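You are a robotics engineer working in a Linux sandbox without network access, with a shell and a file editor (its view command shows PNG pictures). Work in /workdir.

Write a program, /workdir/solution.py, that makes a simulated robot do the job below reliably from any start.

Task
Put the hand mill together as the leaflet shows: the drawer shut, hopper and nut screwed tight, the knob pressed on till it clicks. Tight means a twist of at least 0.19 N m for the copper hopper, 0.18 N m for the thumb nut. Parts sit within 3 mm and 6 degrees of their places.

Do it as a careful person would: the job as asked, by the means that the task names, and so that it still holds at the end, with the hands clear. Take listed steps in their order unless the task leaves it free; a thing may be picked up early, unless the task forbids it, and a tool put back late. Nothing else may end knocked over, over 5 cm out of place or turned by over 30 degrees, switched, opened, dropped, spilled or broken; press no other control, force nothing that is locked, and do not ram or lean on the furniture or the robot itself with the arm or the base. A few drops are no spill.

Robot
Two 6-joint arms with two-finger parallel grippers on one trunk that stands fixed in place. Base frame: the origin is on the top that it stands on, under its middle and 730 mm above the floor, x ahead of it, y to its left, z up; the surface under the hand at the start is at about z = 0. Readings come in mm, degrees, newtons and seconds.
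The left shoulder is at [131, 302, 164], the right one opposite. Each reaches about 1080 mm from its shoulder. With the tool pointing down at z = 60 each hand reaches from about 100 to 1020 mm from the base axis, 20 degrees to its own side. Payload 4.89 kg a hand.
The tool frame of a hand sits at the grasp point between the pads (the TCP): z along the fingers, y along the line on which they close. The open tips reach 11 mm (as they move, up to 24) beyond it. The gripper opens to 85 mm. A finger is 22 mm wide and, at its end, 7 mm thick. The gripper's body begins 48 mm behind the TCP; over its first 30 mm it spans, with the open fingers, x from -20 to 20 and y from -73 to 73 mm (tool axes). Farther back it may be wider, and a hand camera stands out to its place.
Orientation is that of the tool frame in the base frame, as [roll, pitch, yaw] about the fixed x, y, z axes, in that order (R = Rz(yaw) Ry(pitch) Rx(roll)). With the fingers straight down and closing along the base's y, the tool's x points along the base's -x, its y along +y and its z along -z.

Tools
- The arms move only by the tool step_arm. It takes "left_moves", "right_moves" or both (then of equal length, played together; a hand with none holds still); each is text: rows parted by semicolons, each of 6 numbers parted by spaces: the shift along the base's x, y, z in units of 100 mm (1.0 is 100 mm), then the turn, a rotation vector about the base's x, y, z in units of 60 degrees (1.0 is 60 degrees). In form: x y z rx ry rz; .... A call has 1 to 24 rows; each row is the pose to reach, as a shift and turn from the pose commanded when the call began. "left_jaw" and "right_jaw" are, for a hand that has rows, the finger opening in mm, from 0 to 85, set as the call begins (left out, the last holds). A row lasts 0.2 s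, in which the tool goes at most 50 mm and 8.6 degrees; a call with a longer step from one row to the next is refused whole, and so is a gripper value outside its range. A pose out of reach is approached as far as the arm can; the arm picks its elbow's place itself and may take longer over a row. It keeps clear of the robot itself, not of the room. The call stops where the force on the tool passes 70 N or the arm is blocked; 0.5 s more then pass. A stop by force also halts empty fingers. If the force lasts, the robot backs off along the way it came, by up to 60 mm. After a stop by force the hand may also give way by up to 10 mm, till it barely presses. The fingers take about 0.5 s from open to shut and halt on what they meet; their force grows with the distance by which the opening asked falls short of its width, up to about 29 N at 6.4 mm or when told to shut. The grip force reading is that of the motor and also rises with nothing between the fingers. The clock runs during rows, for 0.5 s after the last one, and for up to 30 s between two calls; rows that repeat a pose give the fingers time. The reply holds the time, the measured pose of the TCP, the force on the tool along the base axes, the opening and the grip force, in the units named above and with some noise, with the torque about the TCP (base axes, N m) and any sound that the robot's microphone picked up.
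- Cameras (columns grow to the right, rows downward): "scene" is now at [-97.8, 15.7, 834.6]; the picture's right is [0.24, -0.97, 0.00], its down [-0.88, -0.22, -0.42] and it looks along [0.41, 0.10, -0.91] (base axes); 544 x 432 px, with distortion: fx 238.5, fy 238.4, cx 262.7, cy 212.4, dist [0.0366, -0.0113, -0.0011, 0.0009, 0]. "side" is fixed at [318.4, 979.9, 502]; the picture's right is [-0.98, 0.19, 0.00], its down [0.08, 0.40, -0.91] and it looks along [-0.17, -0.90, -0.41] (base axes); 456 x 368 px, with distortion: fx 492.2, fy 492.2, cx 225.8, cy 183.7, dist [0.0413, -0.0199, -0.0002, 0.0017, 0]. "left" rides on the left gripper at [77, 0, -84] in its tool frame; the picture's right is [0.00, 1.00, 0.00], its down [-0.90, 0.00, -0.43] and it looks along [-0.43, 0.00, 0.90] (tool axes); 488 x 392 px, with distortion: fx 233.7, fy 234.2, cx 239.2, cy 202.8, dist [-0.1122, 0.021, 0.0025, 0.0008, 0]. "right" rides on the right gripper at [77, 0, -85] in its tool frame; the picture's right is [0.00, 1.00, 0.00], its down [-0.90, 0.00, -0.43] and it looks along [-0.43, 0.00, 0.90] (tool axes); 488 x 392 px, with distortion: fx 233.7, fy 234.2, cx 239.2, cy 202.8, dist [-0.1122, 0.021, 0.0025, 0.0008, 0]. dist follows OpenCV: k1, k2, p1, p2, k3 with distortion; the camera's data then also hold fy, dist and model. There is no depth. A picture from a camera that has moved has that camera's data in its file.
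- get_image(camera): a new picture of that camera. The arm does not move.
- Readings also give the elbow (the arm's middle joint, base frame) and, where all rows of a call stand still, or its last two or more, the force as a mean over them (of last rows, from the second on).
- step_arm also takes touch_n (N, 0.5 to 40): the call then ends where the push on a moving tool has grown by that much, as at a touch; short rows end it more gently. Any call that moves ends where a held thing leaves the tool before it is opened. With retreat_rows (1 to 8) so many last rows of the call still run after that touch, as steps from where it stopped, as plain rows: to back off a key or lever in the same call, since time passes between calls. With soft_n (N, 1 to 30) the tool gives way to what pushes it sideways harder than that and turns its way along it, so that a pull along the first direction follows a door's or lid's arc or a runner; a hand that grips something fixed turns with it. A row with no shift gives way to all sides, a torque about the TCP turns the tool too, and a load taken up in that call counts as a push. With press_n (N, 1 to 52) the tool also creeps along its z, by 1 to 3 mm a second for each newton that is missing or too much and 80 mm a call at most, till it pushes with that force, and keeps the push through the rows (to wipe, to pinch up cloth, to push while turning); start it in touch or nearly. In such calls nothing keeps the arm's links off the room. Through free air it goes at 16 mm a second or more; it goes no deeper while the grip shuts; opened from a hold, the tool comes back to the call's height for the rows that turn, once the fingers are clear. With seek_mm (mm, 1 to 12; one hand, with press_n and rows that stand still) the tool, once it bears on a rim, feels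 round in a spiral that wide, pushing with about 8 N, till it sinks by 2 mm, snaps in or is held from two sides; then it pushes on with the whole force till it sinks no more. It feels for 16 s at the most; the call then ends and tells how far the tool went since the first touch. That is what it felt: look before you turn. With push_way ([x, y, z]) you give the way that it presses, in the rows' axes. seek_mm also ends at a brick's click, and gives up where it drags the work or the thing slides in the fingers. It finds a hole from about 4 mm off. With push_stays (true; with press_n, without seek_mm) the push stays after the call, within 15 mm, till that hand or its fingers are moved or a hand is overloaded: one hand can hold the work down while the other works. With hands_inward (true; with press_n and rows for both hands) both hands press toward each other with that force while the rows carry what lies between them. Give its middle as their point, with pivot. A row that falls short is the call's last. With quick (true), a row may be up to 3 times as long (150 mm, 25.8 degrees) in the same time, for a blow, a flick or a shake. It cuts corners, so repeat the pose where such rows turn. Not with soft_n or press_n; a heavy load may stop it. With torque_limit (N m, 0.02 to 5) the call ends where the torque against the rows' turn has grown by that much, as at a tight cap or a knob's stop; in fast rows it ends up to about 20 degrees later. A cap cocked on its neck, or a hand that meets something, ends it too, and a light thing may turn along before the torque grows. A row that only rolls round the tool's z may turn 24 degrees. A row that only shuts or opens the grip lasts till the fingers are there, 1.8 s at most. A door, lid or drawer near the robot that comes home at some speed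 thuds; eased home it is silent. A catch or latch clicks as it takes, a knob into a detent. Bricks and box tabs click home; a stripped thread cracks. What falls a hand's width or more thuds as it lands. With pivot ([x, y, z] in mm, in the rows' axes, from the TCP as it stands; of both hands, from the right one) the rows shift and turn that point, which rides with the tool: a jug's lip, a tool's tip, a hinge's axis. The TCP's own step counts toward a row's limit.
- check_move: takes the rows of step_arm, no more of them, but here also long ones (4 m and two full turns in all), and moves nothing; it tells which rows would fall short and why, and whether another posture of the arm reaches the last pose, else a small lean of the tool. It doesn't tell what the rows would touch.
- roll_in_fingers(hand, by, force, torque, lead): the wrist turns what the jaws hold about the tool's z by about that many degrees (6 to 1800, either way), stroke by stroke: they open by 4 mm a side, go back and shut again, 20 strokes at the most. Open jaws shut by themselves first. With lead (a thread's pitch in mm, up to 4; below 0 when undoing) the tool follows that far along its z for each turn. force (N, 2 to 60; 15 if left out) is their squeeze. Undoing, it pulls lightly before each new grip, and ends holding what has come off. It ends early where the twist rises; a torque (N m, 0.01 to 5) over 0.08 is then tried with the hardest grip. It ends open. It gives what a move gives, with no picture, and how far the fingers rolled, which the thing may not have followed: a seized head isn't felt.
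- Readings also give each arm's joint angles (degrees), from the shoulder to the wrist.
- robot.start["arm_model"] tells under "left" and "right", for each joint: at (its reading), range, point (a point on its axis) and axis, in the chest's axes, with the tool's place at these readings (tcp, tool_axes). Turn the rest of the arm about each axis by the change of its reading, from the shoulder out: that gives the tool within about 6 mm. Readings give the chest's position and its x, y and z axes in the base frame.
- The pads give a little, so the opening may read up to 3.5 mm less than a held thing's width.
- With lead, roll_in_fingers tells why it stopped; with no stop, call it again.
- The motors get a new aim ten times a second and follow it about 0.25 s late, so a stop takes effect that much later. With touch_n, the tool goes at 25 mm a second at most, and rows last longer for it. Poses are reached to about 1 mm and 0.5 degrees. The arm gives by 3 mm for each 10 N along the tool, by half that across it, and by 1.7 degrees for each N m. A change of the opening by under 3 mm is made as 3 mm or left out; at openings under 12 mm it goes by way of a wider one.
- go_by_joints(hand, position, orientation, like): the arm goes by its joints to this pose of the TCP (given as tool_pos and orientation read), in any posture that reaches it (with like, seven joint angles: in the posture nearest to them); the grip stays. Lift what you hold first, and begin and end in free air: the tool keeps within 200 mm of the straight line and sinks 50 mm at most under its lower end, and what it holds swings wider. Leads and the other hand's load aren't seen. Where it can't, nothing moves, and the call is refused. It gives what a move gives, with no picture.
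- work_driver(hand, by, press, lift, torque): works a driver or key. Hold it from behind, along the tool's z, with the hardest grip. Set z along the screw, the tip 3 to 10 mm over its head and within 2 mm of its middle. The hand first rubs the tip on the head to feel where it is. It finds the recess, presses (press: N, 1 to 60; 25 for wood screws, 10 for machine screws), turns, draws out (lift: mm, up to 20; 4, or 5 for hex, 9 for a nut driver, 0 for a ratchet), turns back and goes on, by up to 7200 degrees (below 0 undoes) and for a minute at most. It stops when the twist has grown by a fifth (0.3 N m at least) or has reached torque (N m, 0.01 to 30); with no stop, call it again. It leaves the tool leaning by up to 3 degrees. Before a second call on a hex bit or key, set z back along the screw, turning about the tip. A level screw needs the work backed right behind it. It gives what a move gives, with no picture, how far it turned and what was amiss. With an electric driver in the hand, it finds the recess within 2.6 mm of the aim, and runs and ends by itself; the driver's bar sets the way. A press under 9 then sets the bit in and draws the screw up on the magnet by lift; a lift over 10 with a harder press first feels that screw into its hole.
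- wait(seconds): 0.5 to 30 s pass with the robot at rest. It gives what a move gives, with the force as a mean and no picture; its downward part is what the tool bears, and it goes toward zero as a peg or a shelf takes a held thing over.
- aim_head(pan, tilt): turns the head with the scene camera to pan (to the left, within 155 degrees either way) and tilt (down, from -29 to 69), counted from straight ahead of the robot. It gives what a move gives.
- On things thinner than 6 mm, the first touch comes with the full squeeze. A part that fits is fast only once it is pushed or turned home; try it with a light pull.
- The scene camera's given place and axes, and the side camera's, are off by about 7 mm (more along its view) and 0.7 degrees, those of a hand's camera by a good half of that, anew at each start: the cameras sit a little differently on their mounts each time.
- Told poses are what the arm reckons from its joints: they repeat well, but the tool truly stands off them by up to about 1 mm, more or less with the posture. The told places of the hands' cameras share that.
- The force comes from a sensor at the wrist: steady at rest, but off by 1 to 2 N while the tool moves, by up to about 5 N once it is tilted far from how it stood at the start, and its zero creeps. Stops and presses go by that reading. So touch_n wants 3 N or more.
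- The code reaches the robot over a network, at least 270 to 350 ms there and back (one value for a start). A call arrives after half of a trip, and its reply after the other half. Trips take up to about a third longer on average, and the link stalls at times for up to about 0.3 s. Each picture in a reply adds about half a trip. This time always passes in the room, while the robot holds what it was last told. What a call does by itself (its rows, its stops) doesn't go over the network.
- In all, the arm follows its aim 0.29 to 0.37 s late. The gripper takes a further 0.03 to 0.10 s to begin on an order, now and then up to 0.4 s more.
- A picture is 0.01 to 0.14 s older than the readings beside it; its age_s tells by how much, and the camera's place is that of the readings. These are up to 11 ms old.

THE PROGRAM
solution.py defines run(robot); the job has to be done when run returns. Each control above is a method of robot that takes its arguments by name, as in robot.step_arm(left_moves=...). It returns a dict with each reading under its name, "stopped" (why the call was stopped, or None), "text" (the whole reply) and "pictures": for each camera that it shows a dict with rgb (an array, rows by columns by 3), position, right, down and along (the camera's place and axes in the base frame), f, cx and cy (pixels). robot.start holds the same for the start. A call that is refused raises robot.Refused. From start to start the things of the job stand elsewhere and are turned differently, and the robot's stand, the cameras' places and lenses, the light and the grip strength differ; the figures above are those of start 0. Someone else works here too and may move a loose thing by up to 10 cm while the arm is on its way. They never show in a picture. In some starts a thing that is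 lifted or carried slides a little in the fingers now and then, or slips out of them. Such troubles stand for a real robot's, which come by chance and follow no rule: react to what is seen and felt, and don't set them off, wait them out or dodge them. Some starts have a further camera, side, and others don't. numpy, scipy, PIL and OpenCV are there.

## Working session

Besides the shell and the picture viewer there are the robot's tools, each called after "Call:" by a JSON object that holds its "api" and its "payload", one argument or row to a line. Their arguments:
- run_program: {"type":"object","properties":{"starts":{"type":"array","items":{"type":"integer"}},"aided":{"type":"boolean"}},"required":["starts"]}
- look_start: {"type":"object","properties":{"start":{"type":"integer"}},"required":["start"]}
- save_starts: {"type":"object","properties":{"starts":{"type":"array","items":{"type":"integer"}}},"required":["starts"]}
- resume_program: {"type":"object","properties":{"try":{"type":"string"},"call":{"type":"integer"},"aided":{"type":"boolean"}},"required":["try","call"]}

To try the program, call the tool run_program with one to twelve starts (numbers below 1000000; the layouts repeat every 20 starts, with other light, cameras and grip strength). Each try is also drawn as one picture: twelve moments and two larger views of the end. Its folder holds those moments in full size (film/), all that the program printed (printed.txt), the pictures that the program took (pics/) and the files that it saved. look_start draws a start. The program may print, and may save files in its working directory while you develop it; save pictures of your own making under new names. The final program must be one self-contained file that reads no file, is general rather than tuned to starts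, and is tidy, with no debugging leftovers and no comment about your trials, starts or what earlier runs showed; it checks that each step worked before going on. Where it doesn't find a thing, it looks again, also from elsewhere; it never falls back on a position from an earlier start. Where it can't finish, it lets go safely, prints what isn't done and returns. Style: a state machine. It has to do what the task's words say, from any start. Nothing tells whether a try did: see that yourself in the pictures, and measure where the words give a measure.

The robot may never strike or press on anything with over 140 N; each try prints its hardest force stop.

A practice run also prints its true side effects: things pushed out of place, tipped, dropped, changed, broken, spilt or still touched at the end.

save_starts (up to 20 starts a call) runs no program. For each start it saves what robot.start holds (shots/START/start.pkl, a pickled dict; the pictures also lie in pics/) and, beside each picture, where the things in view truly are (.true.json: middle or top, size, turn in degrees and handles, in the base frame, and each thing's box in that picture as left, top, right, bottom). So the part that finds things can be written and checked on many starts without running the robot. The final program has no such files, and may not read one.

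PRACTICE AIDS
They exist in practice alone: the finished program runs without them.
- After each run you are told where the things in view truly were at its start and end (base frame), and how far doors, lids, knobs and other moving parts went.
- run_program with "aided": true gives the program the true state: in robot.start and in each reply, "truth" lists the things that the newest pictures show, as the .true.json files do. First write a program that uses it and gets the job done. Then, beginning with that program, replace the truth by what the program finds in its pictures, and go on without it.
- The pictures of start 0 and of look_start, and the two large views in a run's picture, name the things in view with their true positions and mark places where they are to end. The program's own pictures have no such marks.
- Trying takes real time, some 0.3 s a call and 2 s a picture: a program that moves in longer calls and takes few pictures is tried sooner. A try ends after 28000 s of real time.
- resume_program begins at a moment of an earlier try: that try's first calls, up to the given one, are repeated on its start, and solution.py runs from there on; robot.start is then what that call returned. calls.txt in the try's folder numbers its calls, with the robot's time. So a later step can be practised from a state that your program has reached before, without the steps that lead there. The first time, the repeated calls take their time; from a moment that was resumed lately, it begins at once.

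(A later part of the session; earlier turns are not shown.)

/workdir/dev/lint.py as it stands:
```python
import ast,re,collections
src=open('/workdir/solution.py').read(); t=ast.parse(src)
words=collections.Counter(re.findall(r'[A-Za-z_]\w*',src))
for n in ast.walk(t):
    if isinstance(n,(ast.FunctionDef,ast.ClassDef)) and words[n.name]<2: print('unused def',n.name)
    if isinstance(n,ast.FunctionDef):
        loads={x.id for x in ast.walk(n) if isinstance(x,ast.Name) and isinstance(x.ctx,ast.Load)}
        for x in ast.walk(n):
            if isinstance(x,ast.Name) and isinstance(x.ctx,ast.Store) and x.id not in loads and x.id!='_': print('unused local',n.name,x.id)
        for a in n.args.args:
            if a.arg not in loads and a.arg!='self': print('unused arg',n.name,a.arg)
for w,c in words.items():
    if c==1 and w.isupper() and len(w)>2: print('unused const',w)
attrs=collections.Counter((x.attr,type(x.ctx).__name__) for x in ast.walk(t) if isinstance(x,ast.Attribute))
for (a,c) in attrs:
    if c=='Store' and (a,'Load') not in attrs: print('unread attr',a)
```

```bash
cd /workdir; cat src/60_grasps*
```

```text
# ======================================================================================
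# Planning: how a part can be taken where it lies, and set down where it is wanted.
# ======================================================================================

@dataclass(frozen=True, eq=False)
class Grip:
    """The hand's pose in a part's frame; for a round part, but for a turn about its axis."""
    pose: np.ndarray
    width: float
    cost: float


@functools.cache
def grips(part, hold):
    """The grips in which the pads cover enough of a hold, and meet nothing wider.

    The pads reach by `bite` beyond the point that they take. A leaning hand may take it off their middle,
    so that their lower corners stay off the ground.
    """
    line, tip, found = np.linspace(Z * hold.span[0], Z * hold.span[1], 41), fingertip(hold.width), []
    length, yaws = hold.span[1] - hold.span[0], (0,) if part.round else (0, 180)
    centred = [(bite, 0) for bite in (12, 8, 4, 1, -2)]
    cornered = [(bite, side * off) for bite, off in ((7, 4), (3, 4), (6, 7), (3, 7)) for side in (-1, 1)]
    pads = np.array(list(itertools.product(np.linspace(-1, 1, 7) * (7 if part.round else 12.5),
                                           np.array([-1, 1]) * (hold.width / 2 + 0.8),
                                           np.linspace(tip - PAD_LENGTH, tip, 14))))
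    for (rank, height), yaw, lean in itertools.product(enumerate(hold.heights), yaws, range(-180, 180, 10)):
        for bite, off in centred + cornered * (lean % 90 != 0):
            pose = pointing(Z * height, yaw, lean) @ shift(off, 0, bite - tip)
            x, _, z = carry(inverse(pose), line).T
            share = min(((abs(x) < 9.5) & (z < tip) & (z > tip - PAD_LENGTH)).mean() * length / min(length, 18), 1)
            pose = hold.at @ pose
            if (share > 0.5 and part.model.gap(carry(pose, pads)).min() > 0
                    and distance(gripper(int(hold.width) + 12), pose, part.model, np.eye(4), reach=3) > 2):
                cost = 2 * rank + 15 * (1 - share) + 0.1 * (12 - bite) + 0.3 * abs(off)
                found.append(Grip(pose, hold.width, cost + 4 * (hold is not part.holds[0])))
    return found


@dataclass
class Goal:
    """Where a part is to go: its poses where it is let go, at the mouth of its fit, and in free air."""
    path: list
    cost: float = 0.0
    spin: float = None   # its turn in the seat; None for a place on the table

    def steps(self):
        return sampled(self.path, 30)


@dataclass
class Taking:
    arm: Arm
    load: Load
    opening: float
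    clear: np.ndarray    # the hand's poses: in free air before the grip,
    pose: np.ndarray     # at the grip,
    lifted: np.ndarray   # and in free air after it
    goal: Goal = None    # where the part can be brought in this grip
    aside: list = None   # all its goals on the table, if it is not bound for its seat


@dataclass
class Stance:
    """A stroke of an empty hand, and the pose in free air from which it begins."""
    arm: Arm
    stroke: list
    clear: np.ndarray
    choice: object = None


def slant_cost(poses, camera_down):
    """What it costs that hands are not upright, `camera_down` times as much if the camera sinks; may be infinite."""
    rise, sideways, down = np.clip(poses[:, 2, :3] * (1, 1, -1), -1, 1).T
    tilt, roll = np.degrees(np.arccos(down)), np.degrees(np.arcsin(abs(sideways)))
    cost = (tilt / 16 + (tilt / 25) ** 2) * np.where(rise > 0, 1, camera_down) + 0.3 * roll
    return np.where((tilt > 66) | (roll > 28), np.inf, cost)


def first_found(results):
    """The first result that is not None; the later ones are not worked out."""
    return next(filter(None, results), None)


def without_spin(part, T, like):
    """A round part's pose, turned about its axis to agree with another."""
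    return frame(place_of(T), T[:3, 2], like[:3, 0]) if part.round else T


def upward(T):
    """The ways in which a hand may lift its load, best first."""
    return Z, unit(Z - T[:3, 2]), -T[:3, 2]


def sampled(poses, step=12.0):
    """A path through these poses in short steps."""
    return [blend(A, B, share) for A, B in zip(poses, poses[1:])
            for share in np.linspace(0, 1, int(max(apart(A, B)) / step) + 2)[:-1]] + [poses[-1]]


def swept_hand(gap):
    """The space that a hand at this opening sweeps as it rolls."""
    hull = gripper(gap).hull
    levels = np.linspace(hull[:, 2].min(), hull[:, 2].max(), 17)
    radii = [np.hypot(*hull[abs(hull[:, 2] - z) < 8, :2].T).max() for z in levels]
    return Model(Lathe(BLACK, [(0, levels[0])] + list(zip(radii, levels)) + [(0, levels[-1])]))


class Planner:
    RELEASE = 14   # by how much the fingers open to let go
    NEARBY = 40    # a loose part as near as this to a hand's way may be what bars it
    BERTH = 2.5    # the least distance of a hand from things that it has no business with

    def __init__(self, bench):
        self.bench, self.rig = bench, bench.rig
        self.near = set()   # the loose things that the hand has business with
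        self.whim = 0.0     # how much chance adds to costs, so that what failed is next tried otherwise

    def vary(self):
        self.whim = min(self.whim + 1.5, 8)

    def cheapest_first(self, offers):
        """Sorts tuples that begin with a cost."""
        return sorted(offers, key=lambda offer: offer[0] + self.whim * self.rig.chance.random())

    def reachable(self, arm, T, whole=False, load=None):
        posture = arm.linkage.posture(T)
        return posture is not None and self.rig.arm_room(arm, posture, self.rig.other(arm).waiting, whole, load)[0] >= 0

    def fits(self, model, T, margin, berth=-np.inf, among=None):
        """Whether a placed model keeps its distance from the table and from all things."""
        near = {'board', 'stand', *self.bench.seated, *self.near}
        for name in self.rig.things if among is None else among:
            least = margin if name in near else max(margin, berth)
            if distance(model, T, *self.rig.things[name], reach=max(least, 0) + 0.1) < least:
                return False
        return carry(T, model.hull)[:, 2].min() >= margin

    def hand_fits(self, arm, T, gap, margin=1.2):
        return self.fits(gripper(round(gap)), T, margin, self.BERTH) and self.reachable(arm, T)

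    def way_out(self, arm, T, gap, load=None, least=50.0, ways=None):
        """A pose in free air that a straight line from T leads to; None if there is none."""
        back, y, start = -T[:3, 2], T[:3, 1], arm.linkage.posture(T)
        for way in () if start is None else ways or (unit(back + 0.5 * (Z - y * y[2])), back, Z):
            for length in np.arange(10.0, 230.0, 12.0):
                pose = shift(way * length) @ T
                if (not self.hand_fits(arm, pose, gap, min(length / 10, 4))
                        or abs(arm.linkage.posture(pose) - start).max() > 60
                        or load and not self.fits(load.part.model, pose @ load.hold, -2.5)):
                    break
                if length >= least and self.reachable(arm, pose, whole=True, load=load):
                    return pose
        return None

    def stroke_fits(self, arm, stroke, gap):
        postures = [arm.linkage.posture(T) for T in stroke]
        return (all(q is not None for q in postures) and abs(np.diff(postures, axis=0)).max(initial=0) < 40
                and all(self.hand_fits(arm, T, gap) for T in stroke))

    def stance(self, choices, gap, arms=None):
        """The easiest of these (cost, stroke, choice) for an empty hand at this opening; None if none goes."""
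        offers = [(cost + max(strains), Stance(arm, stroke, None, choice))
                  for cost, stroke, choice in choices for arm in arms or self.rig.arms
                  for strains in [[arm.strain(T) for T in (stroke[0], stroke[-1])]] if None not in strains]
        for _, stance in self.cheapest_first(offers):
            arm, stroke = stance.arm, stance.stroke
            if self.stroke_fits(arm, stroke, gap) and self.way_out(arm, stroke[-1], gap) is not None:
                stance.clear = self.way_out(arm, stroke[0], gap, least=65)
                if stance.clear is not None:
                    return stance
        return None

    # ---- Goals ----

    def seat_goals(self, part, favourite=None):
        """A part's ways into its seat. Spins far from a favourite one cost more."""
        if part.name == 'drawer':
            return [Goal(self.bench.entry(part), 0.0, 0.0)]
        best = favourite or 0.0
        costs = {'crank': lambda off: abs(wrapped(off)) / 3, 'knob': lambda off: abs(wrapped(off, 180)) / 15}
        return [Goal(self.bench.entry(part, best + off), costs.get(part.name, lambda off: 0)(off), best + off)
                for off in range(0, 360, 15)]

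    def free_goals(self, part, rests, near, spared=()):
        """Ways to set a part down in these rests, at roomy places on the board, away from the `spared` spaces."""
        grid = [(x, y, BOARD_TOP) for x in range(-80, 81, 20) for y in range(-260, 261, 20)]
        places, drawer, model = carry(self.bench.pose('board'), grid), PARTS['drawer'], part.model
        taken = [placed for name, placed in self.rig.things.items() if name not in ('board', part.name)]
        taken += [(drawer.model, T) for T in self.bench.entry(drawer) if 'drawer' not in self.bench.seated]
        room = np.min([thing.gap(carry(inverse(T), places + Z * height)) - model.radius - margin
                       for spaces, margin in ((taken, 0), (spared, self.NEARBY))
                       for thing, T in spaces for height in (10, 40, 70)], axis=0)
        worth = np.minimum(room, 75) - np.linalg.norm(places - near, axis=1) / 15 - 50 * (room < 12)
        worth[room < 12 - model.radius / 2] = -np.inf
        goals = []
        for rank in range(4):
            if np.isfinite(worth[best := worth.argmax()]):
                worth[np.linalg.norm(places - places[best], axis=1) < 70] = -np.inf
                for rest, yaw in itertools.product(rests, range(0, 360, 30)):
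                    R = turn(Z * yaw) @ turn(rest)
                    T = shift(places[best] - np.r_[carry(R, model.middle)[:2], carry(R, model.hull)[:, 2].min()]) @ R
                    if room[best] > 12 or all(distance(model, T, *placed) > 12 for placed in taken):
                        goals.append(Goal([shift(0, 0, up) @ T for up in (0, 6, 40)], 2 * rank + 6 * (room[best] < 12)))
        return goals

    def any_goals(self, arm):
        """Ways to get a load out of the hand; if the fingers would meet the board first, they end a little over it."""
        part = arm.load.part
        goals = self.free_goals(part, part.rests[:2], place_of(arm.pose))
        for hover in (0, 4, 10, 18):
            raised = [Goal([shift(0, 0, hover) @ T for T in goal.path], goal.cost) for goal in goals]
            if raised and self.placing(arm, arm.load, raised):
                return raised
        raise Hitch(f'there is no place to put the {part.name} down')

    # ---- Moves ----

    def ranked(self, arm, load, options, camera_down):
        """Of (cost, the part's poses, item), the first dozen items that a quick test doesn't rule out."""
        hands = np.array([poses for _, poses, _ in options]) @ inverse(load.hold)
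        costs = [cost for cost, _, _ in options] + slant_cost(hands[:, 0], camera_down)
        hull = np.vstack([gripper(round(load.width + more)).hull[more % 3::23] for more in (0, 8)])
        points = carry_all(hands.reshape(-1, 4, 4), hull).reshape(len(options), -1, 3)
        free = np.isfinite(costs) & (points[..., 2].min(1) > 1)
        for name, (model, T) in self.rig.things.items():
            if name != load.part.name and free.any():
                free[free] = model.gap_within(carry(inverse(T), points[free]), 1).min(1) >= 1
        offers = [(costs[k] + strain, k) for k in np.flatnonzero(free)
                  if (strain := arm.strain(hands[k, 0])) is not None]
        return itertools.islice((options[k][2] for _, k in self.cheapest_first(offers)
                                 if self.reachable(arm, hands[k, 0]) and self.reachable(arm, hands[k, -1])), 12)

    def taking(self, arm, load, P, berth):
        """How the hand gets round a part that lies at P, and lifts it; None if it can't."""
        part, T = load.part, P @ inverse(load.hold)
        width, without = load.width, {part.name: None}
        for opening in (width + 22, width + self.RELEASE, width + 8):
            if self.fits(gripper(round(opening)), T, 1.2, berth):
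                with self.rig.supposing(**without):
                    closes = self.hand_fits(arm, T, width)
                    lifted = self.way_out(arm, T, width, load, ways=upward(T)) if closes else None
                clear = None if lifted is None else self.way_out(arm, T, opening, least=70)
                if clear is not None:
                    return Taking(arm, load, opening, clear, T, lifted)
        return None

    def giving(self, arm, load, goal):
        """The pose in free air from which the hand can bring its load to a goal and leave; None if none."""
        part, width = load.part, load.width
        stroke = sampled([T @ inverse(load.hold) for T in goal.path])
        with self.rig.supposing(**{part.name: None}):
            loose = [name for name in self.rig.things if name not in ('board', 'stand', *self.bench.seated)]
            if not (self.stroke_fits(arm, stroke, width)
                    and all(self.fits(part.model, shift(0, 0, 3) @ T @ load.hold, 2.5, among=loose) for T in stroke)):
                return None
            clear = self.way_out(arm, stroke[-1], width, load, least=0, ways=upward(stroke[-1]))
        with self.rig.supposing(**{part.name: (part.model, goal.path[0])}):
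            gap = width + self.RELEASE
            opens = clear is not None and self.hand_fits(arm, stroke[0], gap)
            return clear if opens and self.way_out(arm, stroke[0], gap) is not None else None

    def placing(self, arm, load, goals):
        """The cheapest goal to which the hand can bring its load, with the pose to begin from; None if none."""
        self.near = {load.part.name}
        for goal in self.ranked(arm, load, [(goal.cost, goal.steps, goal) for goal in goals], camera_down=2.0):
            clear = self.giving(arm, load, goal)
            if clear is not None:
                return goal, clear
        return None

    def least_slant(self, grip, poses, camera_down):
        """The least cost of a grip's slant among these poses of its part, where the fingertips are off the ground."""
        hands = poses @ grip.pose
        tips = carry_all(hands, np.array([(x, y * (grip.width / 2 + 7), fingertip(grip.width))
                                          for x in (-11, 11) for y in (-1, 1)]))
        model, board = self.rig.things['board']
        free = np.minimum(tips[..., 2], model.gap(carry(inverse(board), tips))).min(1) > 1.2
        return np.where(free, slant_cost(hands, camera_down), np.inf).min()

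    def move(self, part, goals):
        """The cheapest way to take a part such that it can be brought to one of the goals; None if none."""
        P, self.near = self.bench.pose(part.name), {part.name}
        starts = np.array([P @ turn(Z * spin) for spin in range(0, 360 if part.round else 1, 15)])
        ends, aside = np.array([goal.path[0] for goal in goals]), goals[0].spin is None
        axial = [name for name in self.bench.seated if name in Bench.FIRM and not aside and not any(part.seat[:2])]
        offers, cramped = [], None
        for grip in (grip for hold in (part.holds if aside else part.holds[:1]) for grip in grips(part, hold)):
            cost = grip.cost + self.least_slant(grip, starts, 1.0)
            if np.isfinite(cost) and np.isfinite(cost := cost + self.least_slant(grip, ends, 2.0)):
                offers += [(cost + max(P[1, 3] * arm.side + 50, 0) / 40, arm, grip) for arm in self.rig.arms]
        for cost, arm, grip in self.cheapest_first(offers):
            if cramped and cost > cramped[0] + 3:
                break
            if axial and not self.fits(gripper(round(grip.width)), ends[0] @ grip.pose, 1.2, among=axial):
                continue
            load = Load(part, inverse(grip.pose), grip.width)
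            spins = list(self.ranked(arm, load, [(0, [S], S) for S in starts], camera_down=1.0))
            placing = spins and self.placing(arm, load, goals)
            if not placing:
                continue
            for berth in (6.0,) if cramped else (6.0, self.BERTH):
                taking = first_found(self.taking(arm, load, S, berth) for S in spins)
                if taking:
                    taking.goal, taking.aside = placing[0], goals if aside else None
                    if berth > self.BERTH:
                        return taking
                    cramped = cost, taking
        return cramped and cramped[1]

    def shift_aside(self, part, rests, spared=(), useful=lambda pose: True):
        """Take a part to set it down in one of these rests, at a new pose that is `useful`; None if none goes."""
        def new(T):
            moved, turned = apart(without_spin(part, T, now), now, part.model.middle)
            return moved > 30 or turned > 15

        now = self.bench.pose(part.name)
        goals = self.free_goals(part, rests, self.bench.middle(part.name), spared)
        goals = [goal for goal in goals if new(goal.path[0])]
        while goals and (taking := self.move(part, goals)):
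            T = taking.goal.path[0]
            if useful(T):
                taking.goal.cost -= 20
                return taking
            goals = [goal for goal in goals if apart(without_spin(part, goal.path[0], T), T)[1] > 20]
        return None

    def advance(self, part, favourite, foresight):
        """Take a part for its seat, or else to set it down otherwise: with `foresight`, so that it can be seated."""
        def ready(T):
            with self.rig.supposing(**{part.name: (part.model, T)}):
                return self.move(part, self.seat_goals(part, favourite))

        turned = (part.rests[1], -part.rests[1]) if part.round else part.rests[1:2]
        if not foresight:
            self.vary()
            return self.shift_aside(part, part.rests[:1]) or self.shift_aside(part, turned)
        T = self.bench.pose(part.name)
        askew = part.blind and not self.bench.ground.bears_flat(part, T)   # its tilt is then not known well enough
        return (None if askew else ready(T)) or first_found(
            self.shift_aside(part, rests, useful=ready) for rests in (part.rests[:1], turned))

    def clear_away(self, loose, space, margin):
        """Take one of the loose parts that lie within a margin of a space, the nearest first, to set it aside."""
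        gaps = {part: min(distance(*placed, *self.rig.things[part.name], reach=margin) for placed in space)
                for part in loose}
        nearest = sorted((part for part in loose if gaps[part] < margin), key=gaps.get)
        return first_found(self.shift_aside(part, part.rests[:1], space) for part in nearest)

    def next_move(self, part, favourite=None):
        """The next move that brings a part nearer to its seat, be it to clear its way; None if there is none."""
        loose = [other for other in PARTS.values()
                 if other is not part and other.name in self.rig.things and other.name not in self.bench.seated]
        path = [(part.model, T) for T in sampled(self.bench.entry(part), 25)]

        def moves():
            yield self.clear_away(loose, path, 4)
            for foresight in (True, False):
                yield self.advance(part, favourite, foresight)
                with self.rig.supposing(**{other.name: None for other in loose}):
                    wish = self.advance(part, favourite, foresight)
                if wish:
                    hands = [(gripper(85), T) for T in (wish.pose, wish.clear, wish.lifted)]
                    yield self.clear_away(loose, path + hands, self.NEARBY)

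        return first_found(moves())

    def nudging(self, part):
        """A stance to work a part toward more room with closed fingers, pushed from behind or dragged by its top."""
        model, P, self.near = part.model, self.bench.pose(part.name), {part.name}
        hull, middle = carry(P, model.hull), self.bench.middle(part.name)
        top, offers = hull[hull[:, 2] > hull[:, 2].max() - 1].mean(0), []

        def worth(place):
            room = min(thing.gap(carry(inverse(T), [place + 50 * Z]))[0] for thing, T in self.rig.things.values())
            return min(room, 50) - norm(place - self.bench.middle('board')) / 15

        def stance(way, length):
            behind, strokes = middle - way * ((middle - hull) @ way).max(), []
            places = (0, behind - 14 * way), (1, behind - 24 * way), (4, top - 2 * Z)
            for (cost, place), aside, lean, roll in itertools.product(places, (0, -9, 9), (0, 20, 35, 50), range(4)):
                T = pointing(place + aside * np.cross(Z, way), bearing(-way), -lean) @ turn(Z * 90 * roll)
                stroke = [shift(offset) @ T @ shift(0, 0, -fingertip(0)) for offset in (12 * Z, 0 * Z, length * way)]
                if distance(gripper(0), stroke[0], model, P, reach=3) > 2:
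                    strokes.append((cost + abs(aside) / 3 + lean / 15, sampled(stroke, 13), length * way))
            return self.stance(strokes, 0)

        with self.rig.supposing(**{part.name: None}):
            for way in map(heading, range(0, 360, 30)):
                length = max(itertools.takewhile(lambda by: self.fits(model, shift(way * by + 2 * Z) @ P, -0.5),
                                                 range(6, 61, 6)), default=0)
                if (gain := worth(middle + way * length) - worth(middle)) > 1:
                    offers.append((-gain / 4, way, length))
            return first_found(stance(way, length) for _, way, length in self.cheapest_first(offers))

    # ---- Work with empty hands; strokes are planned on the mill as it stands ----

    def upright_over(self, place, gap, yaws=range(0, 360, 15), arms=None):
        """A stance with the fingers straight down and their tips at a place."""
        return self.stance([(0, [pointing(place + Z * fingertip(gap), yaw)], yaw) for yaw in yaws], gap, arms)

    def fork(self, direction, radius, lean, side):
        """The hand's pose with its fingers on both sides of the crank's arm, leaning outward."""
        out = heading(direction)
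        pose = frame(out * radius + Z * 151, -out * np.sin(np.radians(lean)) - Z * np.cos(np.radians(lean)), out * side)
        return self.bench.pose('stand') @ pose @ shift(0, 0, 7 - fingertip(14))

    def holding(self, direction):
        """Stances to hold the crank still with one hand while the other rolls the nut; None if there are none."""
        nut, rig = PARTS['nut'], self.rig
        place, gap = place_of(self.bench.entry(nut)[0]) + 2.5 * Z, nut.width + 10
        sweep = {'sweep': (swept_hand(gap), pointing(place + Z * (fingertip(gap) - 3)))}
        for lean, holder in itertools.product((60, 68, 54), rig.nearer_first(place + 200 * self.outward(direction))):
            pose, roller = self.fork(direction, 58, lean, -1), rig.other(holder)
            with rig.supposing(crank=None):
                hold = self.stance([(0, [pose], lean)], 34, [holder])
            if hold and distance(gripper(18), pose, *sweep['sweep']) > 9:
                with holder.stationed(pose), rig.supposing(holder=(gripper(18), pose), nut=None):
                    roll = self.upright_over(place, gap, arms=[roller])
                if roll:
                    return hold, roll
        return None

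    def outward(self, direction):
        return self.bench.pose('stand')[:3, :3] @ heading(direction)

    def direction_to_hold(self):
        """A direction of the crank, in the stand's frame, in which it can be held even if it is a little off."""
        yaw = bearing(self.bench.pose('stand')[:3, 0])
        for slack, wanted in itertools.product((8, 0), (60, -60, 75, -75, 45, -45, 90, -90, 30, -30, 110, -110, 0)):
            if all(self.holding(wanted - yaw + off) for off in {-slack, slack}):
                return wanted - yaw
        return None
```

```bash
cd /workdir; cat src/70_hands*
```

```text
# ======================================================================================
# Handling: taking, setting in, pushing, screwing and pressing.
# ======================================================================================

class Hands:
    ARRIVED = 3.0   # a part that stops short by less is in
    HOPS = [0 * Z] + [0.8 * heading(a) for a in range(0, 360, 90)] + [1.5 * heading(a) for a in range(45, 405, 60)]

    def __init__(self, bench, planner):
        self.bench, self.rig, self.planner = bench, bench.rig, planner

    # ---- Small moves ----

    def go(self, arm, T, jaw=None):
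        self.rig.employ(arm)
        self.rig.travel(arm, T, jaw)

    def enter(self, arm, T):
        """Go straight to a pose among things, stopping at any touch."""
        stop = arm.line(T, pace=6, touch_n=6) or arm.settle(T)
        if stop:
            raise Hitch(f'the {arm.name} hand met something: {stop}')

    def feel(self, arm, T, way, beyond=2.0, force=4):
        """Go slowly along a way to a pose and a little beyond; returns how far short of it the hand stopped."""
        arm.line(shift(way * beyond) @ T, pace=1.5, touch_n=force)
        return float((place_of(T) - place_of(arm.pose)) @ way)

    def withdraw(self, arm):
        """Bring a hand from among things into free air, and straight up if no better way is known."""
        if self.rig.arm_room(arm, arm.posture)[0] < -2:
            clear = self.planner.way_out(arm, arm.pose, arm.gap, arm.load)
            if clear is None:
                arm.line(shift(0, 0, 70) @ arm.pose @ shift(0, 0, -30 * (not arm.load)), pace=6, touch_n=15)
            else:
                arm.line(clear, pace=12)

    def let_go(self, arm, seated=False):
        load, arm.load = arm.load, None
        self.bench.note(load.part, arm.pose @ load.hold, seated=seated)
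        self.planner.near = {load.part.name}
        arm.stay(2, jaw=load.width + Planner.RELEASE)
        self.withdraw(arm)

    # ---- Taking and setting down ----

    def take(self, taking):
        """Grip and lift a part; returns False, with the hand still clear, if the plan proves not to hold."""
        arm, load, bench = taking.arm, taking.load, self.bench
        part, T = load.part, taking.pose
        self.go(arm, taking.clear, taking.opening)
        before = bench.pose(part.name)
        if part.name not in bench.seated and not bench.refit(part, arm.look()):
            return False
        change = without_spin(part, bench.pose(part.name), before) @ inverse(before)
        moved, turned = apart(change @ T, T)
        T, lifted = change @ T, change @ taking.lifted
        if moved > 4 or turned > 8 or not arm.manages(sampled([T, lifted], 25)):
            return False
        self.enter(arm, T)
        arm.stay(2, jaw=0)
        if not -4 < arm.gap - load.width < 2.5:
            arm.stay(2, jaw=taking.opening)
            raise Hitch(f'the fingers did not close on the {part.name}')
        seated, arm.load = part.name in bench.seated, load
        bench.forget(part)
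        stop = arm.line(lifted, pace=10, **({'touch_n': 9} if seated else {}))
        if stop:
            arm.line(T, pace=4, touch_n=4)
            self.let_go(arm, seated)
            raise Hitch(f'the {part.name} could not be lifted: {stop}')
        return True

    def bring(self, arm, goals):
        """Carry the load over the cheapest of the goals that `goals()` gives, true to a last look; returns it."""
        bench, load = self.bench, arm.load
        for _ in range(4):
            placing = self.planner.placing(arm, load, goals())
            if placing is None:
                break
            goal, clear = placing
            self.go(arm, clear)
            before = goal.path[-1] @ inverse(load.hold)
            self.enter(arm, before)
            view = arm.look()
            bench.refit_load(arm, view)
            if goal.spin is not None:
                if not bench.refit_mill(arm, [view]):
                    continue
                goal.path = bench.entry(load.part, goal.spin)
            moved, turned = apart(goal.path[-1] @ inverse(load.hold), before)
            if moved < 4 and turned < 5:
                return goal
            self.withdraw(arm)
        raise Hitch(f'there is no way to set the {load.part.name} down')

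    def set_aside(self, arm, goals):
        """Lower the load at one of the goals till it touches, and let go of it there."""
        down, above, _ = (T @ inverse(arm.load.hold) for T in self.bring(arm, lambda: goals).path)
        if not arm.line(above, pace=4, touch_n=4):
            self.feel(arm, down, -Z, beyond=20)
        self.let_go(arm)

    def set_in(self, arm, favourite=None):
        """Bring the load into its seat, feeling for the fit, and let go of it there."""
        part = arm.load.part
        goal = self.bring(arm, lambda: self.planner.seat_goals(part, favourite))
        seat, mouth, above = (T @ inverse(arm.load.hold) for T in goal.path)
        way = unit(place_of(seat) - place_of(mouth))
        arm.settle(above)
        try:
            self.enter(arm, mouth)
            for hop in self.HOPS:
                aim = shift(hop) @ seat
                short = (place_of(aim) - place_of(arm.pose)) @ way
                arm.settle(shift(-way * short) @ aim)
                if self.sink(arm, aim, way):
                    return self.let_go(arm, seated=True)
                arm.line(shift(-way * 4) @ arm.pose, pace=4)
            raise Hitch(f'the {part.name} does not go in')
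        except Hitch:
            if arm.load:
                arm.line(mouth, pace=4) or arm.line(above, pace=8)
            raise

    def sink(self, arm, aim, way):
        """Feel the load down to its seat, coaxing it wherever it catches; returns whether it got there."""
        name, caught = arm.load.part.name, np.inf
        while (short := self.feel(arm, aim, way, beyond=0 if name == 'drawer' else 8)) > self.ARRIVED:
            if short > caught - 2 or name == 'knob':
                return False
            caught = short
            if name == 'crank' and short < 13:
                return self.twist(arm, aim)
            arm.stay(3, press_n=10, seek_mm=3, push_way=list(way))
            across = place_of(arm.pose) - place_of(aim)
            aim = shift(across - way * (across @ way)) @ aim
        if short < -6 and name != 'drawer':
            raise Hitch(f'no seat is felt under the {name}')
        return True

    def twist(self, arm, aim):
        """Turn the crank on the spindle's square under a light push till it drops, then turn it back."""
        axis, top = place_of(aim @ arm.load.hold), arm.pose[2, 3]

        def turned(angles):
            return [turn_about(axis, Z * a) @ shift(0, 0, arm.pose[2, 3] - aim[2, 3]) @ aim for a in angles]

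        for sense in sorted((1, -1), key=lambda sense: arm.strain(turned([45 * sense])[0]) or 99):
            with self.rig.supposing(crank=None):
                free = [self.planner.stroke_fits(arm, turned(np.arange(0, end, 10) * sense), 22) for end in (55, 105)]
            angle = 0
            while free[0] and abs(angle) < (100 if free[1] else 50) and top - arm.pose[2, 3] < 2.5:
                arm.follow(turned(angle + sense * np.arange(2.5, 11, 2.5)), press_n=5, push_way=[0, 0, -1])
                angle += 10 * sense
            dropped = top - arm.pose[2, 3] >= 2.5
            if dropped:
                dropped = self.feel(arm, turn_about(axis, Z * angle) @ aim, -Z) < self.ARRIVED
            arm.line(shift(0, 0, 0.5 if dropped else 2) @ arm.pose)
            arm.follow(turned(np.linspace(angle, 0, abs(angle) // 5 + 2)))
            if dropped or free[1]:
                return dropped
        return False

    def nudge(self, part):
        """Lower closed fingers behind or onto a part that no grip reaches, and move them level from there."""
        stance = self.planner.nudging(part)
        if stance is None:
            raise Hitch(f'no hand gets to the {part.name}')
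        arm, start, down = stance.arm, *stance.stroke[:2]
        self.go(arm, stance.clear, 0)
        self.enter(arm, start)
        self.bench.forget(part)
        on_top = self.feel(arm, down, -Z, beyond=0) > 1
        poses = [arm.pose] * 3 + sampled([arm.pose, shift(stance.choice) @ arm.pose], 4.1)
        arm.follow(poses, **({'press_n': 5, 'push_way': [0, 0, -1]} if on_top else {'touch_n': 10}))
        self.withdraw(arm)

    # ---- Work on the mill with empty hands ----

    def begin(self, plan, gap, *parts):
        """Go to the stance that `plan()` gives and look at the mill and some parts; returns it, planned anew."""
        stance = plan(None)
        for _ in range(3):
            if stance is None:
                break
            arm, first = stance.arm, stance.stroke[0]
            self.go(arm, stance.clear, max(gap, 60))
            view = arm.look()
            if self.bench.refit_mill(arm, [view]):
                for part in parts:
                    seen_all_round = len(self.bench.proof[part]) > 1
                    if not self.bench.sight_in_mill(part, [view]) and not seen_all_round:
                        raise Hitch(f'the {part.name} is not to be seen in the mill')
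            stance = plan(stance) or plan(None)
            if stance and stance.arm is arm and max(apart(stance.stroke[0], first)) < 6:
                arm.stay(2, jaw=gap)
                return stance
        raise Hitch('no hand gets to the mill for this step')

    def push_drawer(self, force):
        """Push the drawer home by its knob with closed fingers."""
        bench, drawer = self.bench, PARTS['drawer']

        def plan(earlier):
            stand, out = bench.pose('stand'), bench.off_seat(drawer)[0]
            contact = place_of(bench.seat(drawer)) + stand[:3, :3] @ (0, drawer.model.low[1] - 11, 15)
            way = stand[:3, 1]
            strokes = [(lean / 8, [pointing(contact - way * back, bearing(way) + yaw, lean * side)
                                   @ shift(0, 0, -fingertip(0)) for back in (out + 10, out / 2, 2)], (yaw, lean))
                       for yaw, side in ((0, 1), (180, -1)) for lean in (0, 15, 30)]
            with self.rig.supposing(drawer=None):
                return self.planner.stance(*same_as(earlier, strokes, 0))

        stance = self.begin(plan, 0, drawer)
        arm, way = stance.arm, bench.pose('stand')[:3, 1]
        self.enter(arm, stance.stroke[0])
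        arm.line(shift(-way * 4) @ stance.stroke[-1], pace=4, touch_n=force)
        self.feel(arm, stance.stroke[-1], way, beyond=8, force=force)
        arm.line(shift(-way * 8) @ arm.pose, pace=8)
        bench.note(drawer, bench.seat(drawer), seated=True)
        self.withdraw(arm)

    def roll(self, arm, lead, torque):
        """Screw down what is between the fingers; returns how far it went and whether the twist rose to the torque."""
        sunk = 0.0
        for _ in range(3):
            reply = self.rig.call('roll_in_fingers', hand=arm.name, by=1000 if lead < 2 else 600, lead=lead,
                                  torque=torque)
            sunk += reply['fingers rolled'] * lead / 360
            if 'rose to the torque' in reply['text']:
                return sunk, True
        return sunk, False

    def over(self, part, bite, arms=None):
        """A plan for fingers on both sides of a part in the mill, with their tips this far under its top."""
        def plan(earlier):
            place = place_of(self.bench.seat(part)) + Z * (self.bench.off_seat(part)[0] + part.model.high[2] - bite)
            yaws = [earlier.choice] if earlier else range(0, 360, 15)
            with self.rig.supposing(**{part.name: None}):
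                return self.planner.upright_over(place, part.width + 10, yaws, [earlier.arm] if earlier else arms)
        return plan

    def screw(self, part, bite, lead, torque, arms=None):
        """Screw a part tight; returns whether the twist rose. One that jams high up is backed off again."""
        bench = self.bench
        stance = self.begin(self.over(part, bite, arms), part.width + Planner.RELEASE, part)
        arm, high = stance.arm, bench.off_seat(part)[0]
        self.enter(arm, stance.stroke[0])
        sunk, tight = self.roll(arm, lead, torque)
        if tight and high - sunk > 3.5:
            back = min(360 * sunk / lead + 180, 1800)
            self.rig.call('roll_in_fingers', hand=arm.name, by=-back, lead=-lead, force=40)
            tight, sunk = False, 0
        bench.note(part, shift(0, 0, max(high - sunk, 0)) @ bench.seat(part), seated=True)
        arm.stay(2, jaw=part.width + Planner.RELEASE)
        self.withdraw(arm)
        return tight

    def tighten_nut(self, torque):
        """One hand forks the crank, so that the spindle can't turn, while the other screws the nut."""
        bench, planner, crank = self.bench, self.planner, PARTS['crank']

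        def plan(earlier):
            stances = planner.holding(bench.crank_turn())
            return stances and stances[0]

        hold = self.begin(plan, 34, crank)
        holder = hold.arm
        self.enter(holder, hold.stroke[0])
        holder.stay(2, jaw=18)
        try:
            with holder.stationed(holder.pose):
                self.rig.things['holder'] = gripper(18), holder.pose
                return self.screw(PARTS['nut'], 14, 1, torque, [self.rig.other(holder)])
        finally:
            del self.rig.things['holder']
            self.withdraw(self.rig.other(holder))
            self.rig.travel(self.rig.other(holder), self.rig.other(holder).home)
            holder.stay(2, jaw=34)
            holder.line(hold.clear, pace=12)

    def turn_crank(self, direction):
        """Fork the crank from above and lead it round toward a direction, by a quarter turn at most."""
        bench, planner, crank = self.bench, self.planner, PARTS['crank']

        def plan(earlier):
            now = bench.crank_turn()
            by = np.clip(wrapped(direction - now), -95, 95)
            angles = now + np.linspace(0, by + np.sign(by), int(abs(by) / 4) + 2)
            strokes = [(lean / 5, [planner.fork(angle, 48, lean, side) for angle in angles], (lean, side))
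                       for lean in (0, 15) for side in (1, -1)]
            with self.rig.supposing(crank=None):
                return planner.stance(*same_as(earlier, strokes, 32))

        stance = self.begin(plan, 32, crank)
        arm, stand = stance.arm, bench.pose('stand')
        self.enter(arm, stance.stroke[0])
        arm.stay(2, jaw=16)
        stop = arm.follow(stance.stroke[1:], touch_n=12) or arm.settle(stance.stroke[-1])
        turned = wrapped(bearing(place_of(inverse(stand) @ arm.pose)) - bench.crank_turn())
        for name in ('crank', 'knob'):
            if name in bench.seated:
                bench.note(PARTS[name], turn_about(place_of(stand), Z * turned) @ bench.pose(name), seated=True)
        arm.stay(2, jaw=32)
        self.withdraw(arm)
        if stop:
            raise Hitch(f'the crank does not turn: {stop}')

    def press_knob(self):
        """Press on the knob with closed fingers, harder and harder; returns whether it clicked."""
        bench, knob = self.bench, PARTS['knob']

        def plan(earlier):
            top = carry(bench.pose('knob'), Z * (knob.model.high[2] + 4))
            yaws = [earlier.choice] if earlier else range(0, 360, 15)
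            return self.planner.upright_over(top, 0, yaws, earlier and [earlier.arm])

        stance = self.begin(plan, 0, knob)
        arm, top = stance.arm, stance.stroke[0]
        self.enter(arm, top)
        sounds = len(self.rig.heard)
        if self.feel(arm, shift(0, 0, -4) @ top, -Z, beyond=6) > -5:
            for force in (12, 20, 28, 36, 44, 52):
                if not self.clicked(sounds):
                    arm.stay(8, press_n=force)
        arm.line(shift(0, 0, 15) @ arm.pose, pace=3)
        self.withdraw(arm)
        return self.clicked(sounds)

    def clicked(self, since):
        return any('snap' in sound or 'click' in sound for sound in self.rig.heard[since:])


def same_as(earlier, strokes, gap):
    """The arguments of a search for a stance that keeps to an earlier one's arm and choice, if there is one."""
    if earlier is None:
        return strokes, gap, None
    return [stroke for stroke in strokes if stroke[2] == earlier.choice], gap, [earlier.arm]
```

```bash
cd /workdir; cat src/80_job*; cd dev; python3 lint.py
```

```text
# ======================================================================================
# The job, as a state machine. Each state does one step, checks it and names the next state.
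# ======================================================================================

class State(enum.Enum):
    SURVEY = 'find everything'
    CHOOSE = 'choose the next step'
    FIND = 'find the {}'
    TAKE = 'take the {}'
    NUDGE = 'nudge the {} into reach'
    SET = 'set the {} down'
    CHECK = 'put the {} in'
    SHUT = 'shut the {}'
    SCREW = 'screw the {} tight'
    TIGHTEN = 'screw the {} tight on the held crank'
    AIM = 'turn the {} to its place'
    PRESS = 'press the {} on till it clicks'
    INSPECT = 'look the mill over'
    RECOVER = 'get clear after a hitch'
    LEAVE = 'take the hands away'
    END = 'end'


class Job:
    TORQUES = {'hopper': 0.26, 'nut': 0.25}   # N m, well over what counts as tight
    AFTER = {'drawer': [(State.SHUT, 'drawer')], 'hopper': [(State.SCREW, 'hopper')],
             'nut': [(State.TIGHTEN, 'nut'), (State.AIM, 'crank')], 'knob': [(State.PRESS, 'knob')]}
    SLACK = {'drawer': 12, 'crank': 6.5}      # how far from where it was let go a part may be seen, if not 3 mm
    PATIENCE = 20                             # tries for one step

    def __init__(self, robot):
        self.rig = Rig(robot)
        self.bench = Bench(self.rig)
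        self.planner = Planner(self.bench)
        self.hands = Hands(self.bench, self.planner)
        self.steps = [(State.SURVEY, None)] + [step for name in PARTS for step in self.steps_of(name)]
        self.steps.append((State.INSPECT, None))
        self.tries = self.hitches = 0   # in the present step
        self.taking = None
        self.sounds = 0   # how many sounds had been heard when the present part was set down

    def steps_of(self, name):
        return [(State.CHECK, name)] + self.AFTER.get(name, [])

    @property
    def part(self):
        return PARTS.get(self.steps[0][1])

    def run(self, state=State.CHOOSE):
        while state is not State.END:
            try:
                state = getattr(self, state.name.lower())()
            except (Hitch, LookupError, ValueError, cv2.error) as hitch:
                print(f'Hitch: {hitch}' if isinstance(hitch, Hitch) else f'Hitch in the reckoning: {hitch!r}')
                self.hitches += 1
                self.planner.vary()
                state = {State.RECOVER: State.CHOOSE, State.LEAVE: State.END}.get(state, State.RECOVER)
        for state, name in self.steps:
            print('Not done: ' + state.value.format(name))

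    def done(self):
        state, name = self.steps.pop(0)
        print('Done: ' + state.value.format(name))
        if name in Bench.FIRM and self.steps[0][1] != name:   # what comes on top is planned on the seat itself
            self.bench.note(PARTS[name], self.bench.seat(PARTS[name]), seated=True)
        self.tries = self.hitches = self.planner.whim = self.rig.leeway = 0
        return State.CHOOSE

    # ---- States ----

    def choose(self):
        self.tries += 1
        if not self.steps or self.tries > self.PATIENCE:
            return State.LEAVE
        if any(arm.load for arm in self.rig.arms):
            return State.RECOVER
        if self.part is None or self.part.name in self.bench.seated:
            return self.steps[0][0]
        return State.TAKE if all(name in self.rig.things for name in PARTS) else State.FIND

    def survey(self):
        self.bench.survey()
        return self.done()

    def find(self):
        """Parts that were last near the mill are looked for in it first."""
        bench, lost = self.bench, [part for part in PARTS.values() if part.name not in self.rig.things]
        for part in lost:
            due = part is self.part or (State.CHECK, part.name) not in self.steps
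            if due and norm(self.rig.last_seen[part] - place_of(bench.seat(part))) < 130 and self.see_in_mill(part):
                return State.CHOOSE
        bench.find(lost)
        return State.CHOOSE

    def take(self):
        bench = self.bench
        self.taking = self.planner.next_move(self.part, self.favourite_spin())
        if self.taking is None:
            self.rig.leeway = min(self.rig.leeway + 4, 16)
            if self.part.name not in bench.seated and bench.study(self.part) and self.rig.leeway > 4:
                return State.NUDGE
            raise Hitch(f'no hand can take the {self.part.name}')
        arm, part = self.taking.arm, self.taking.load.part
        T = bench.pose(part.name)
        plain = T[2, 2] > 0.99 and not part.blind and bench.ground.bears_flat(part, T)
        if not plain and part.name not in bench.seated and (part, arm) not in bench.studied:
            bench.study(part, arm)
            return State.CHOOSE
        if self.hands.take(self.taking):
            return State.SET
        self.planner.vary()
        return State.CHOOSE

    def nudge(self):
        self.hands.nudge(self.part)
        return State.FIND

    def set(self):
        self.sounds = len(self.rig.heard)
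        if self.taking.aside:
            self.hands.set_aside(self.taking.arm, self.taking.aside)
            return State.CHOOSE
        self.hands.set_in(self.taking.arm, self.favourite_spin())
        return State.CHECK

    def check(self):
        part = self.part
        if self.sits_within(part, norm(part.entry[0]) + self.SLACK.get(part.name, 3)):
            return self.done() if self.steps[0][0] is State.CHECK else State.CHOOSE
        if part.name not in self.bench.seated:
            raise Hitch(f'the {part.name} is not in the mill')
        print(f'The {part.name} sits {self.bench.off_seat(part)[0]:.0f} mm off its seat and is set in anew.')
        self.tries += 1
        return State.TAKE if self.tries < self.PATIENCE else State.LEAVE

    def shut(self):
        self.hands.push_drawer(force=min(4 + 4 * self.tries, 30))
        return self.done() if self.sits_home(self.part) else State.CHOOSE

    def screw(self):
        return self.after_screwing(self.hands.screw(self.part, 16, 2, self.TORQUES['hopper']))

    def tighten(self):
        if not self.planner.holding(self.bench.crank_turn()):
            direction = self.planner.direction_to_hold()
            if direction is None:
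                raise Hitch('no hand can hold the crank')
            self.hands.turn_crank(direction)
            return State.CHOOSE
        return self.after_screwing(self.hands.tighten_nut(self.TORQUES['nut']))

    def aim(self):
        if not self.see_in_mill(self.part):
            raise Hitch('the crank is not in the mill')
        if abs(self.bench.crank_turn()) < 1.5:
            return self.done()
        self.hands.turn_crank(0)
        return State.CHOOSE

    def press(self):
        clicked = self.hands.clicked(self.sounds) or self.hands.press_knob()
        return self.done() if self.sits_home(self.part) and clicked else State.CHOOSE

    def inspect(self):
        """Look at the mill from all sides; steps whose result has not held are done again."""
        bench, again = self.bench, []
        arm = self.rig.nearer_first(bench.middle('stand'))[0]
        front = bearing(bench.pose('stand')[:3, 1])
        sides = [(front + yaw, -25) for yaw in (0, 90, 200)]
        views = bench.look_around(bench.middle('stand') + 50 * Z, 260, sides=sides)
        bench.refit_mill(arm, views)
        for name in ('drawer', 'hopper', 'lid', 'crank', 'nut', 'knob', 'brush'):
            if not bench.sight_in_mill(PARTS[name], views) or bench.off_seat(PARTS[name])[0] > 3:
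                print(f'The {name} does not sit as it should.')
                again += self.steps_of(name) if name in ('drawer', 'knob', 'brush') else []
        if abs(bench.crank_turn()) > 3.5:
            again.append((State.AIM, 'crank'))
        self.steps[1:1] = again
        return self.done()

    def recover(self):
        """Put down what is held, bring both hands into free air, and doubt where the things at hand are."""
        bench, taking, self.taking = self.bench, self.taking, None
        for arm in self.rig.arms:
            self.hands.withdraw(arm)
            if arm.load:
                self.hands.set_aside(arm, self.planner.any_goals(arm))
        for part in PARTS.values():
            if part.name not in bench.seated and (self.hitches % 4 == 0 or taking and part is taking.load.part):
                bench.doubt(part)
        for part in [PARTS['crank']] * (self.part is PARTS['knob']) + [self.part]:
            if part and part.name in bench.seated:
                self.see_in_mill(part)
        return State.CHOOSE

    def leave(self):
        for arm in self.rig.arms:
            if arm.load:
                self.hands.feel(arm, shift(0, 0, -arm.pose[2, 3]) @ arm.pose, -Z)
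                self.hands.let_go(arm)
            self.hands.withdraw(arm)
        for arm in self.rig.arms:
            self.rig.travel(arm, arm.home)
        return State.END

    # ---- Helpers ----

    def after_screwing(self, tight):
        """A part whose thread has not caught is set on anew."""
        part = self.part
        if self.sits_home(part) and tight:
            return self.done()
        loose = part.name in self.bench.seated and self.bench.off_seat(part)[0] > norm(part.entry[0]) - 1.5
        return State.TAKE if loose else State.CHOOSE

    def favourite_spin(self):
        """The crank is set on such that it can be held while the nut is screwed."""
        return self.planner.direction_to_hold() if self.part.name == 'crank' else None

    def see_in_mill(self, part, as_expected=lambda: True):
        """Note how a part sits in the mill, or forget it if it is not there; returns whether it is.

        A look from where the hand is will do if it shows what is expected; else there are looks from round about.
        """
        bench = self.bench
        place = carry(bench.pose(part.name) if part.name in bench.seated else bench.seat(part), part.model.middle)
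        arm = min(self.rig.arms, key=lambda arm: norm(place_of(arm.pose) - place))
        if norm(place_of(arm.pose) - place) < 220:
            views = [arm.look()]
            if bench.refit_mill(arm, views) and bench.sight_in_mill(part, views) and as_expected():
                return True
        for _ in range(2):
            views = bench.look_around(place, 210, [arm, self.rig.other(arm)], bench.LOW_SIDES)
            if views and bench.refit_mill(arm, views) and bench.sight_in_mill(part, views):
                return True
        bench.forget(part)
        return False

    def sits_within(self, part, limit):
        """Whether a part is seen to sit straight in the mill, at most this far from its seat."""
        def sits():
            off, tilt = self.bench.off_seat(part)
            return off < limit and tilt < (12 if part.name in ('crank', 'knob') else 6)

        return self.see_in_mill(part, sits) and sits()

    def sits_home(self, part):
        return self.sits_within(part, 2.2)


def run(robot):
    Job(robot).run()
unused def load_view
unused local _stress_set_in load
unused arg _stress_set_in favourite
unused local run JOB
unused arg limbs eye
unused arg limbs spacing
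unused def check
unused def tighten
unused def inspect
unused def recover
unused def __getattr__
unused def persistent_id
unused arg persistent_id s
unused arg persistent_load s
unused arg plan earlier
unused const TCP
unused const INTER_LINEAR
unused const BORDER_REPLICATE
unused const NOT
unused const RECOVERED
unused const DROPPED
unused const FORCED
unused const LAID
unused const CANNOT
unused const LAY
```

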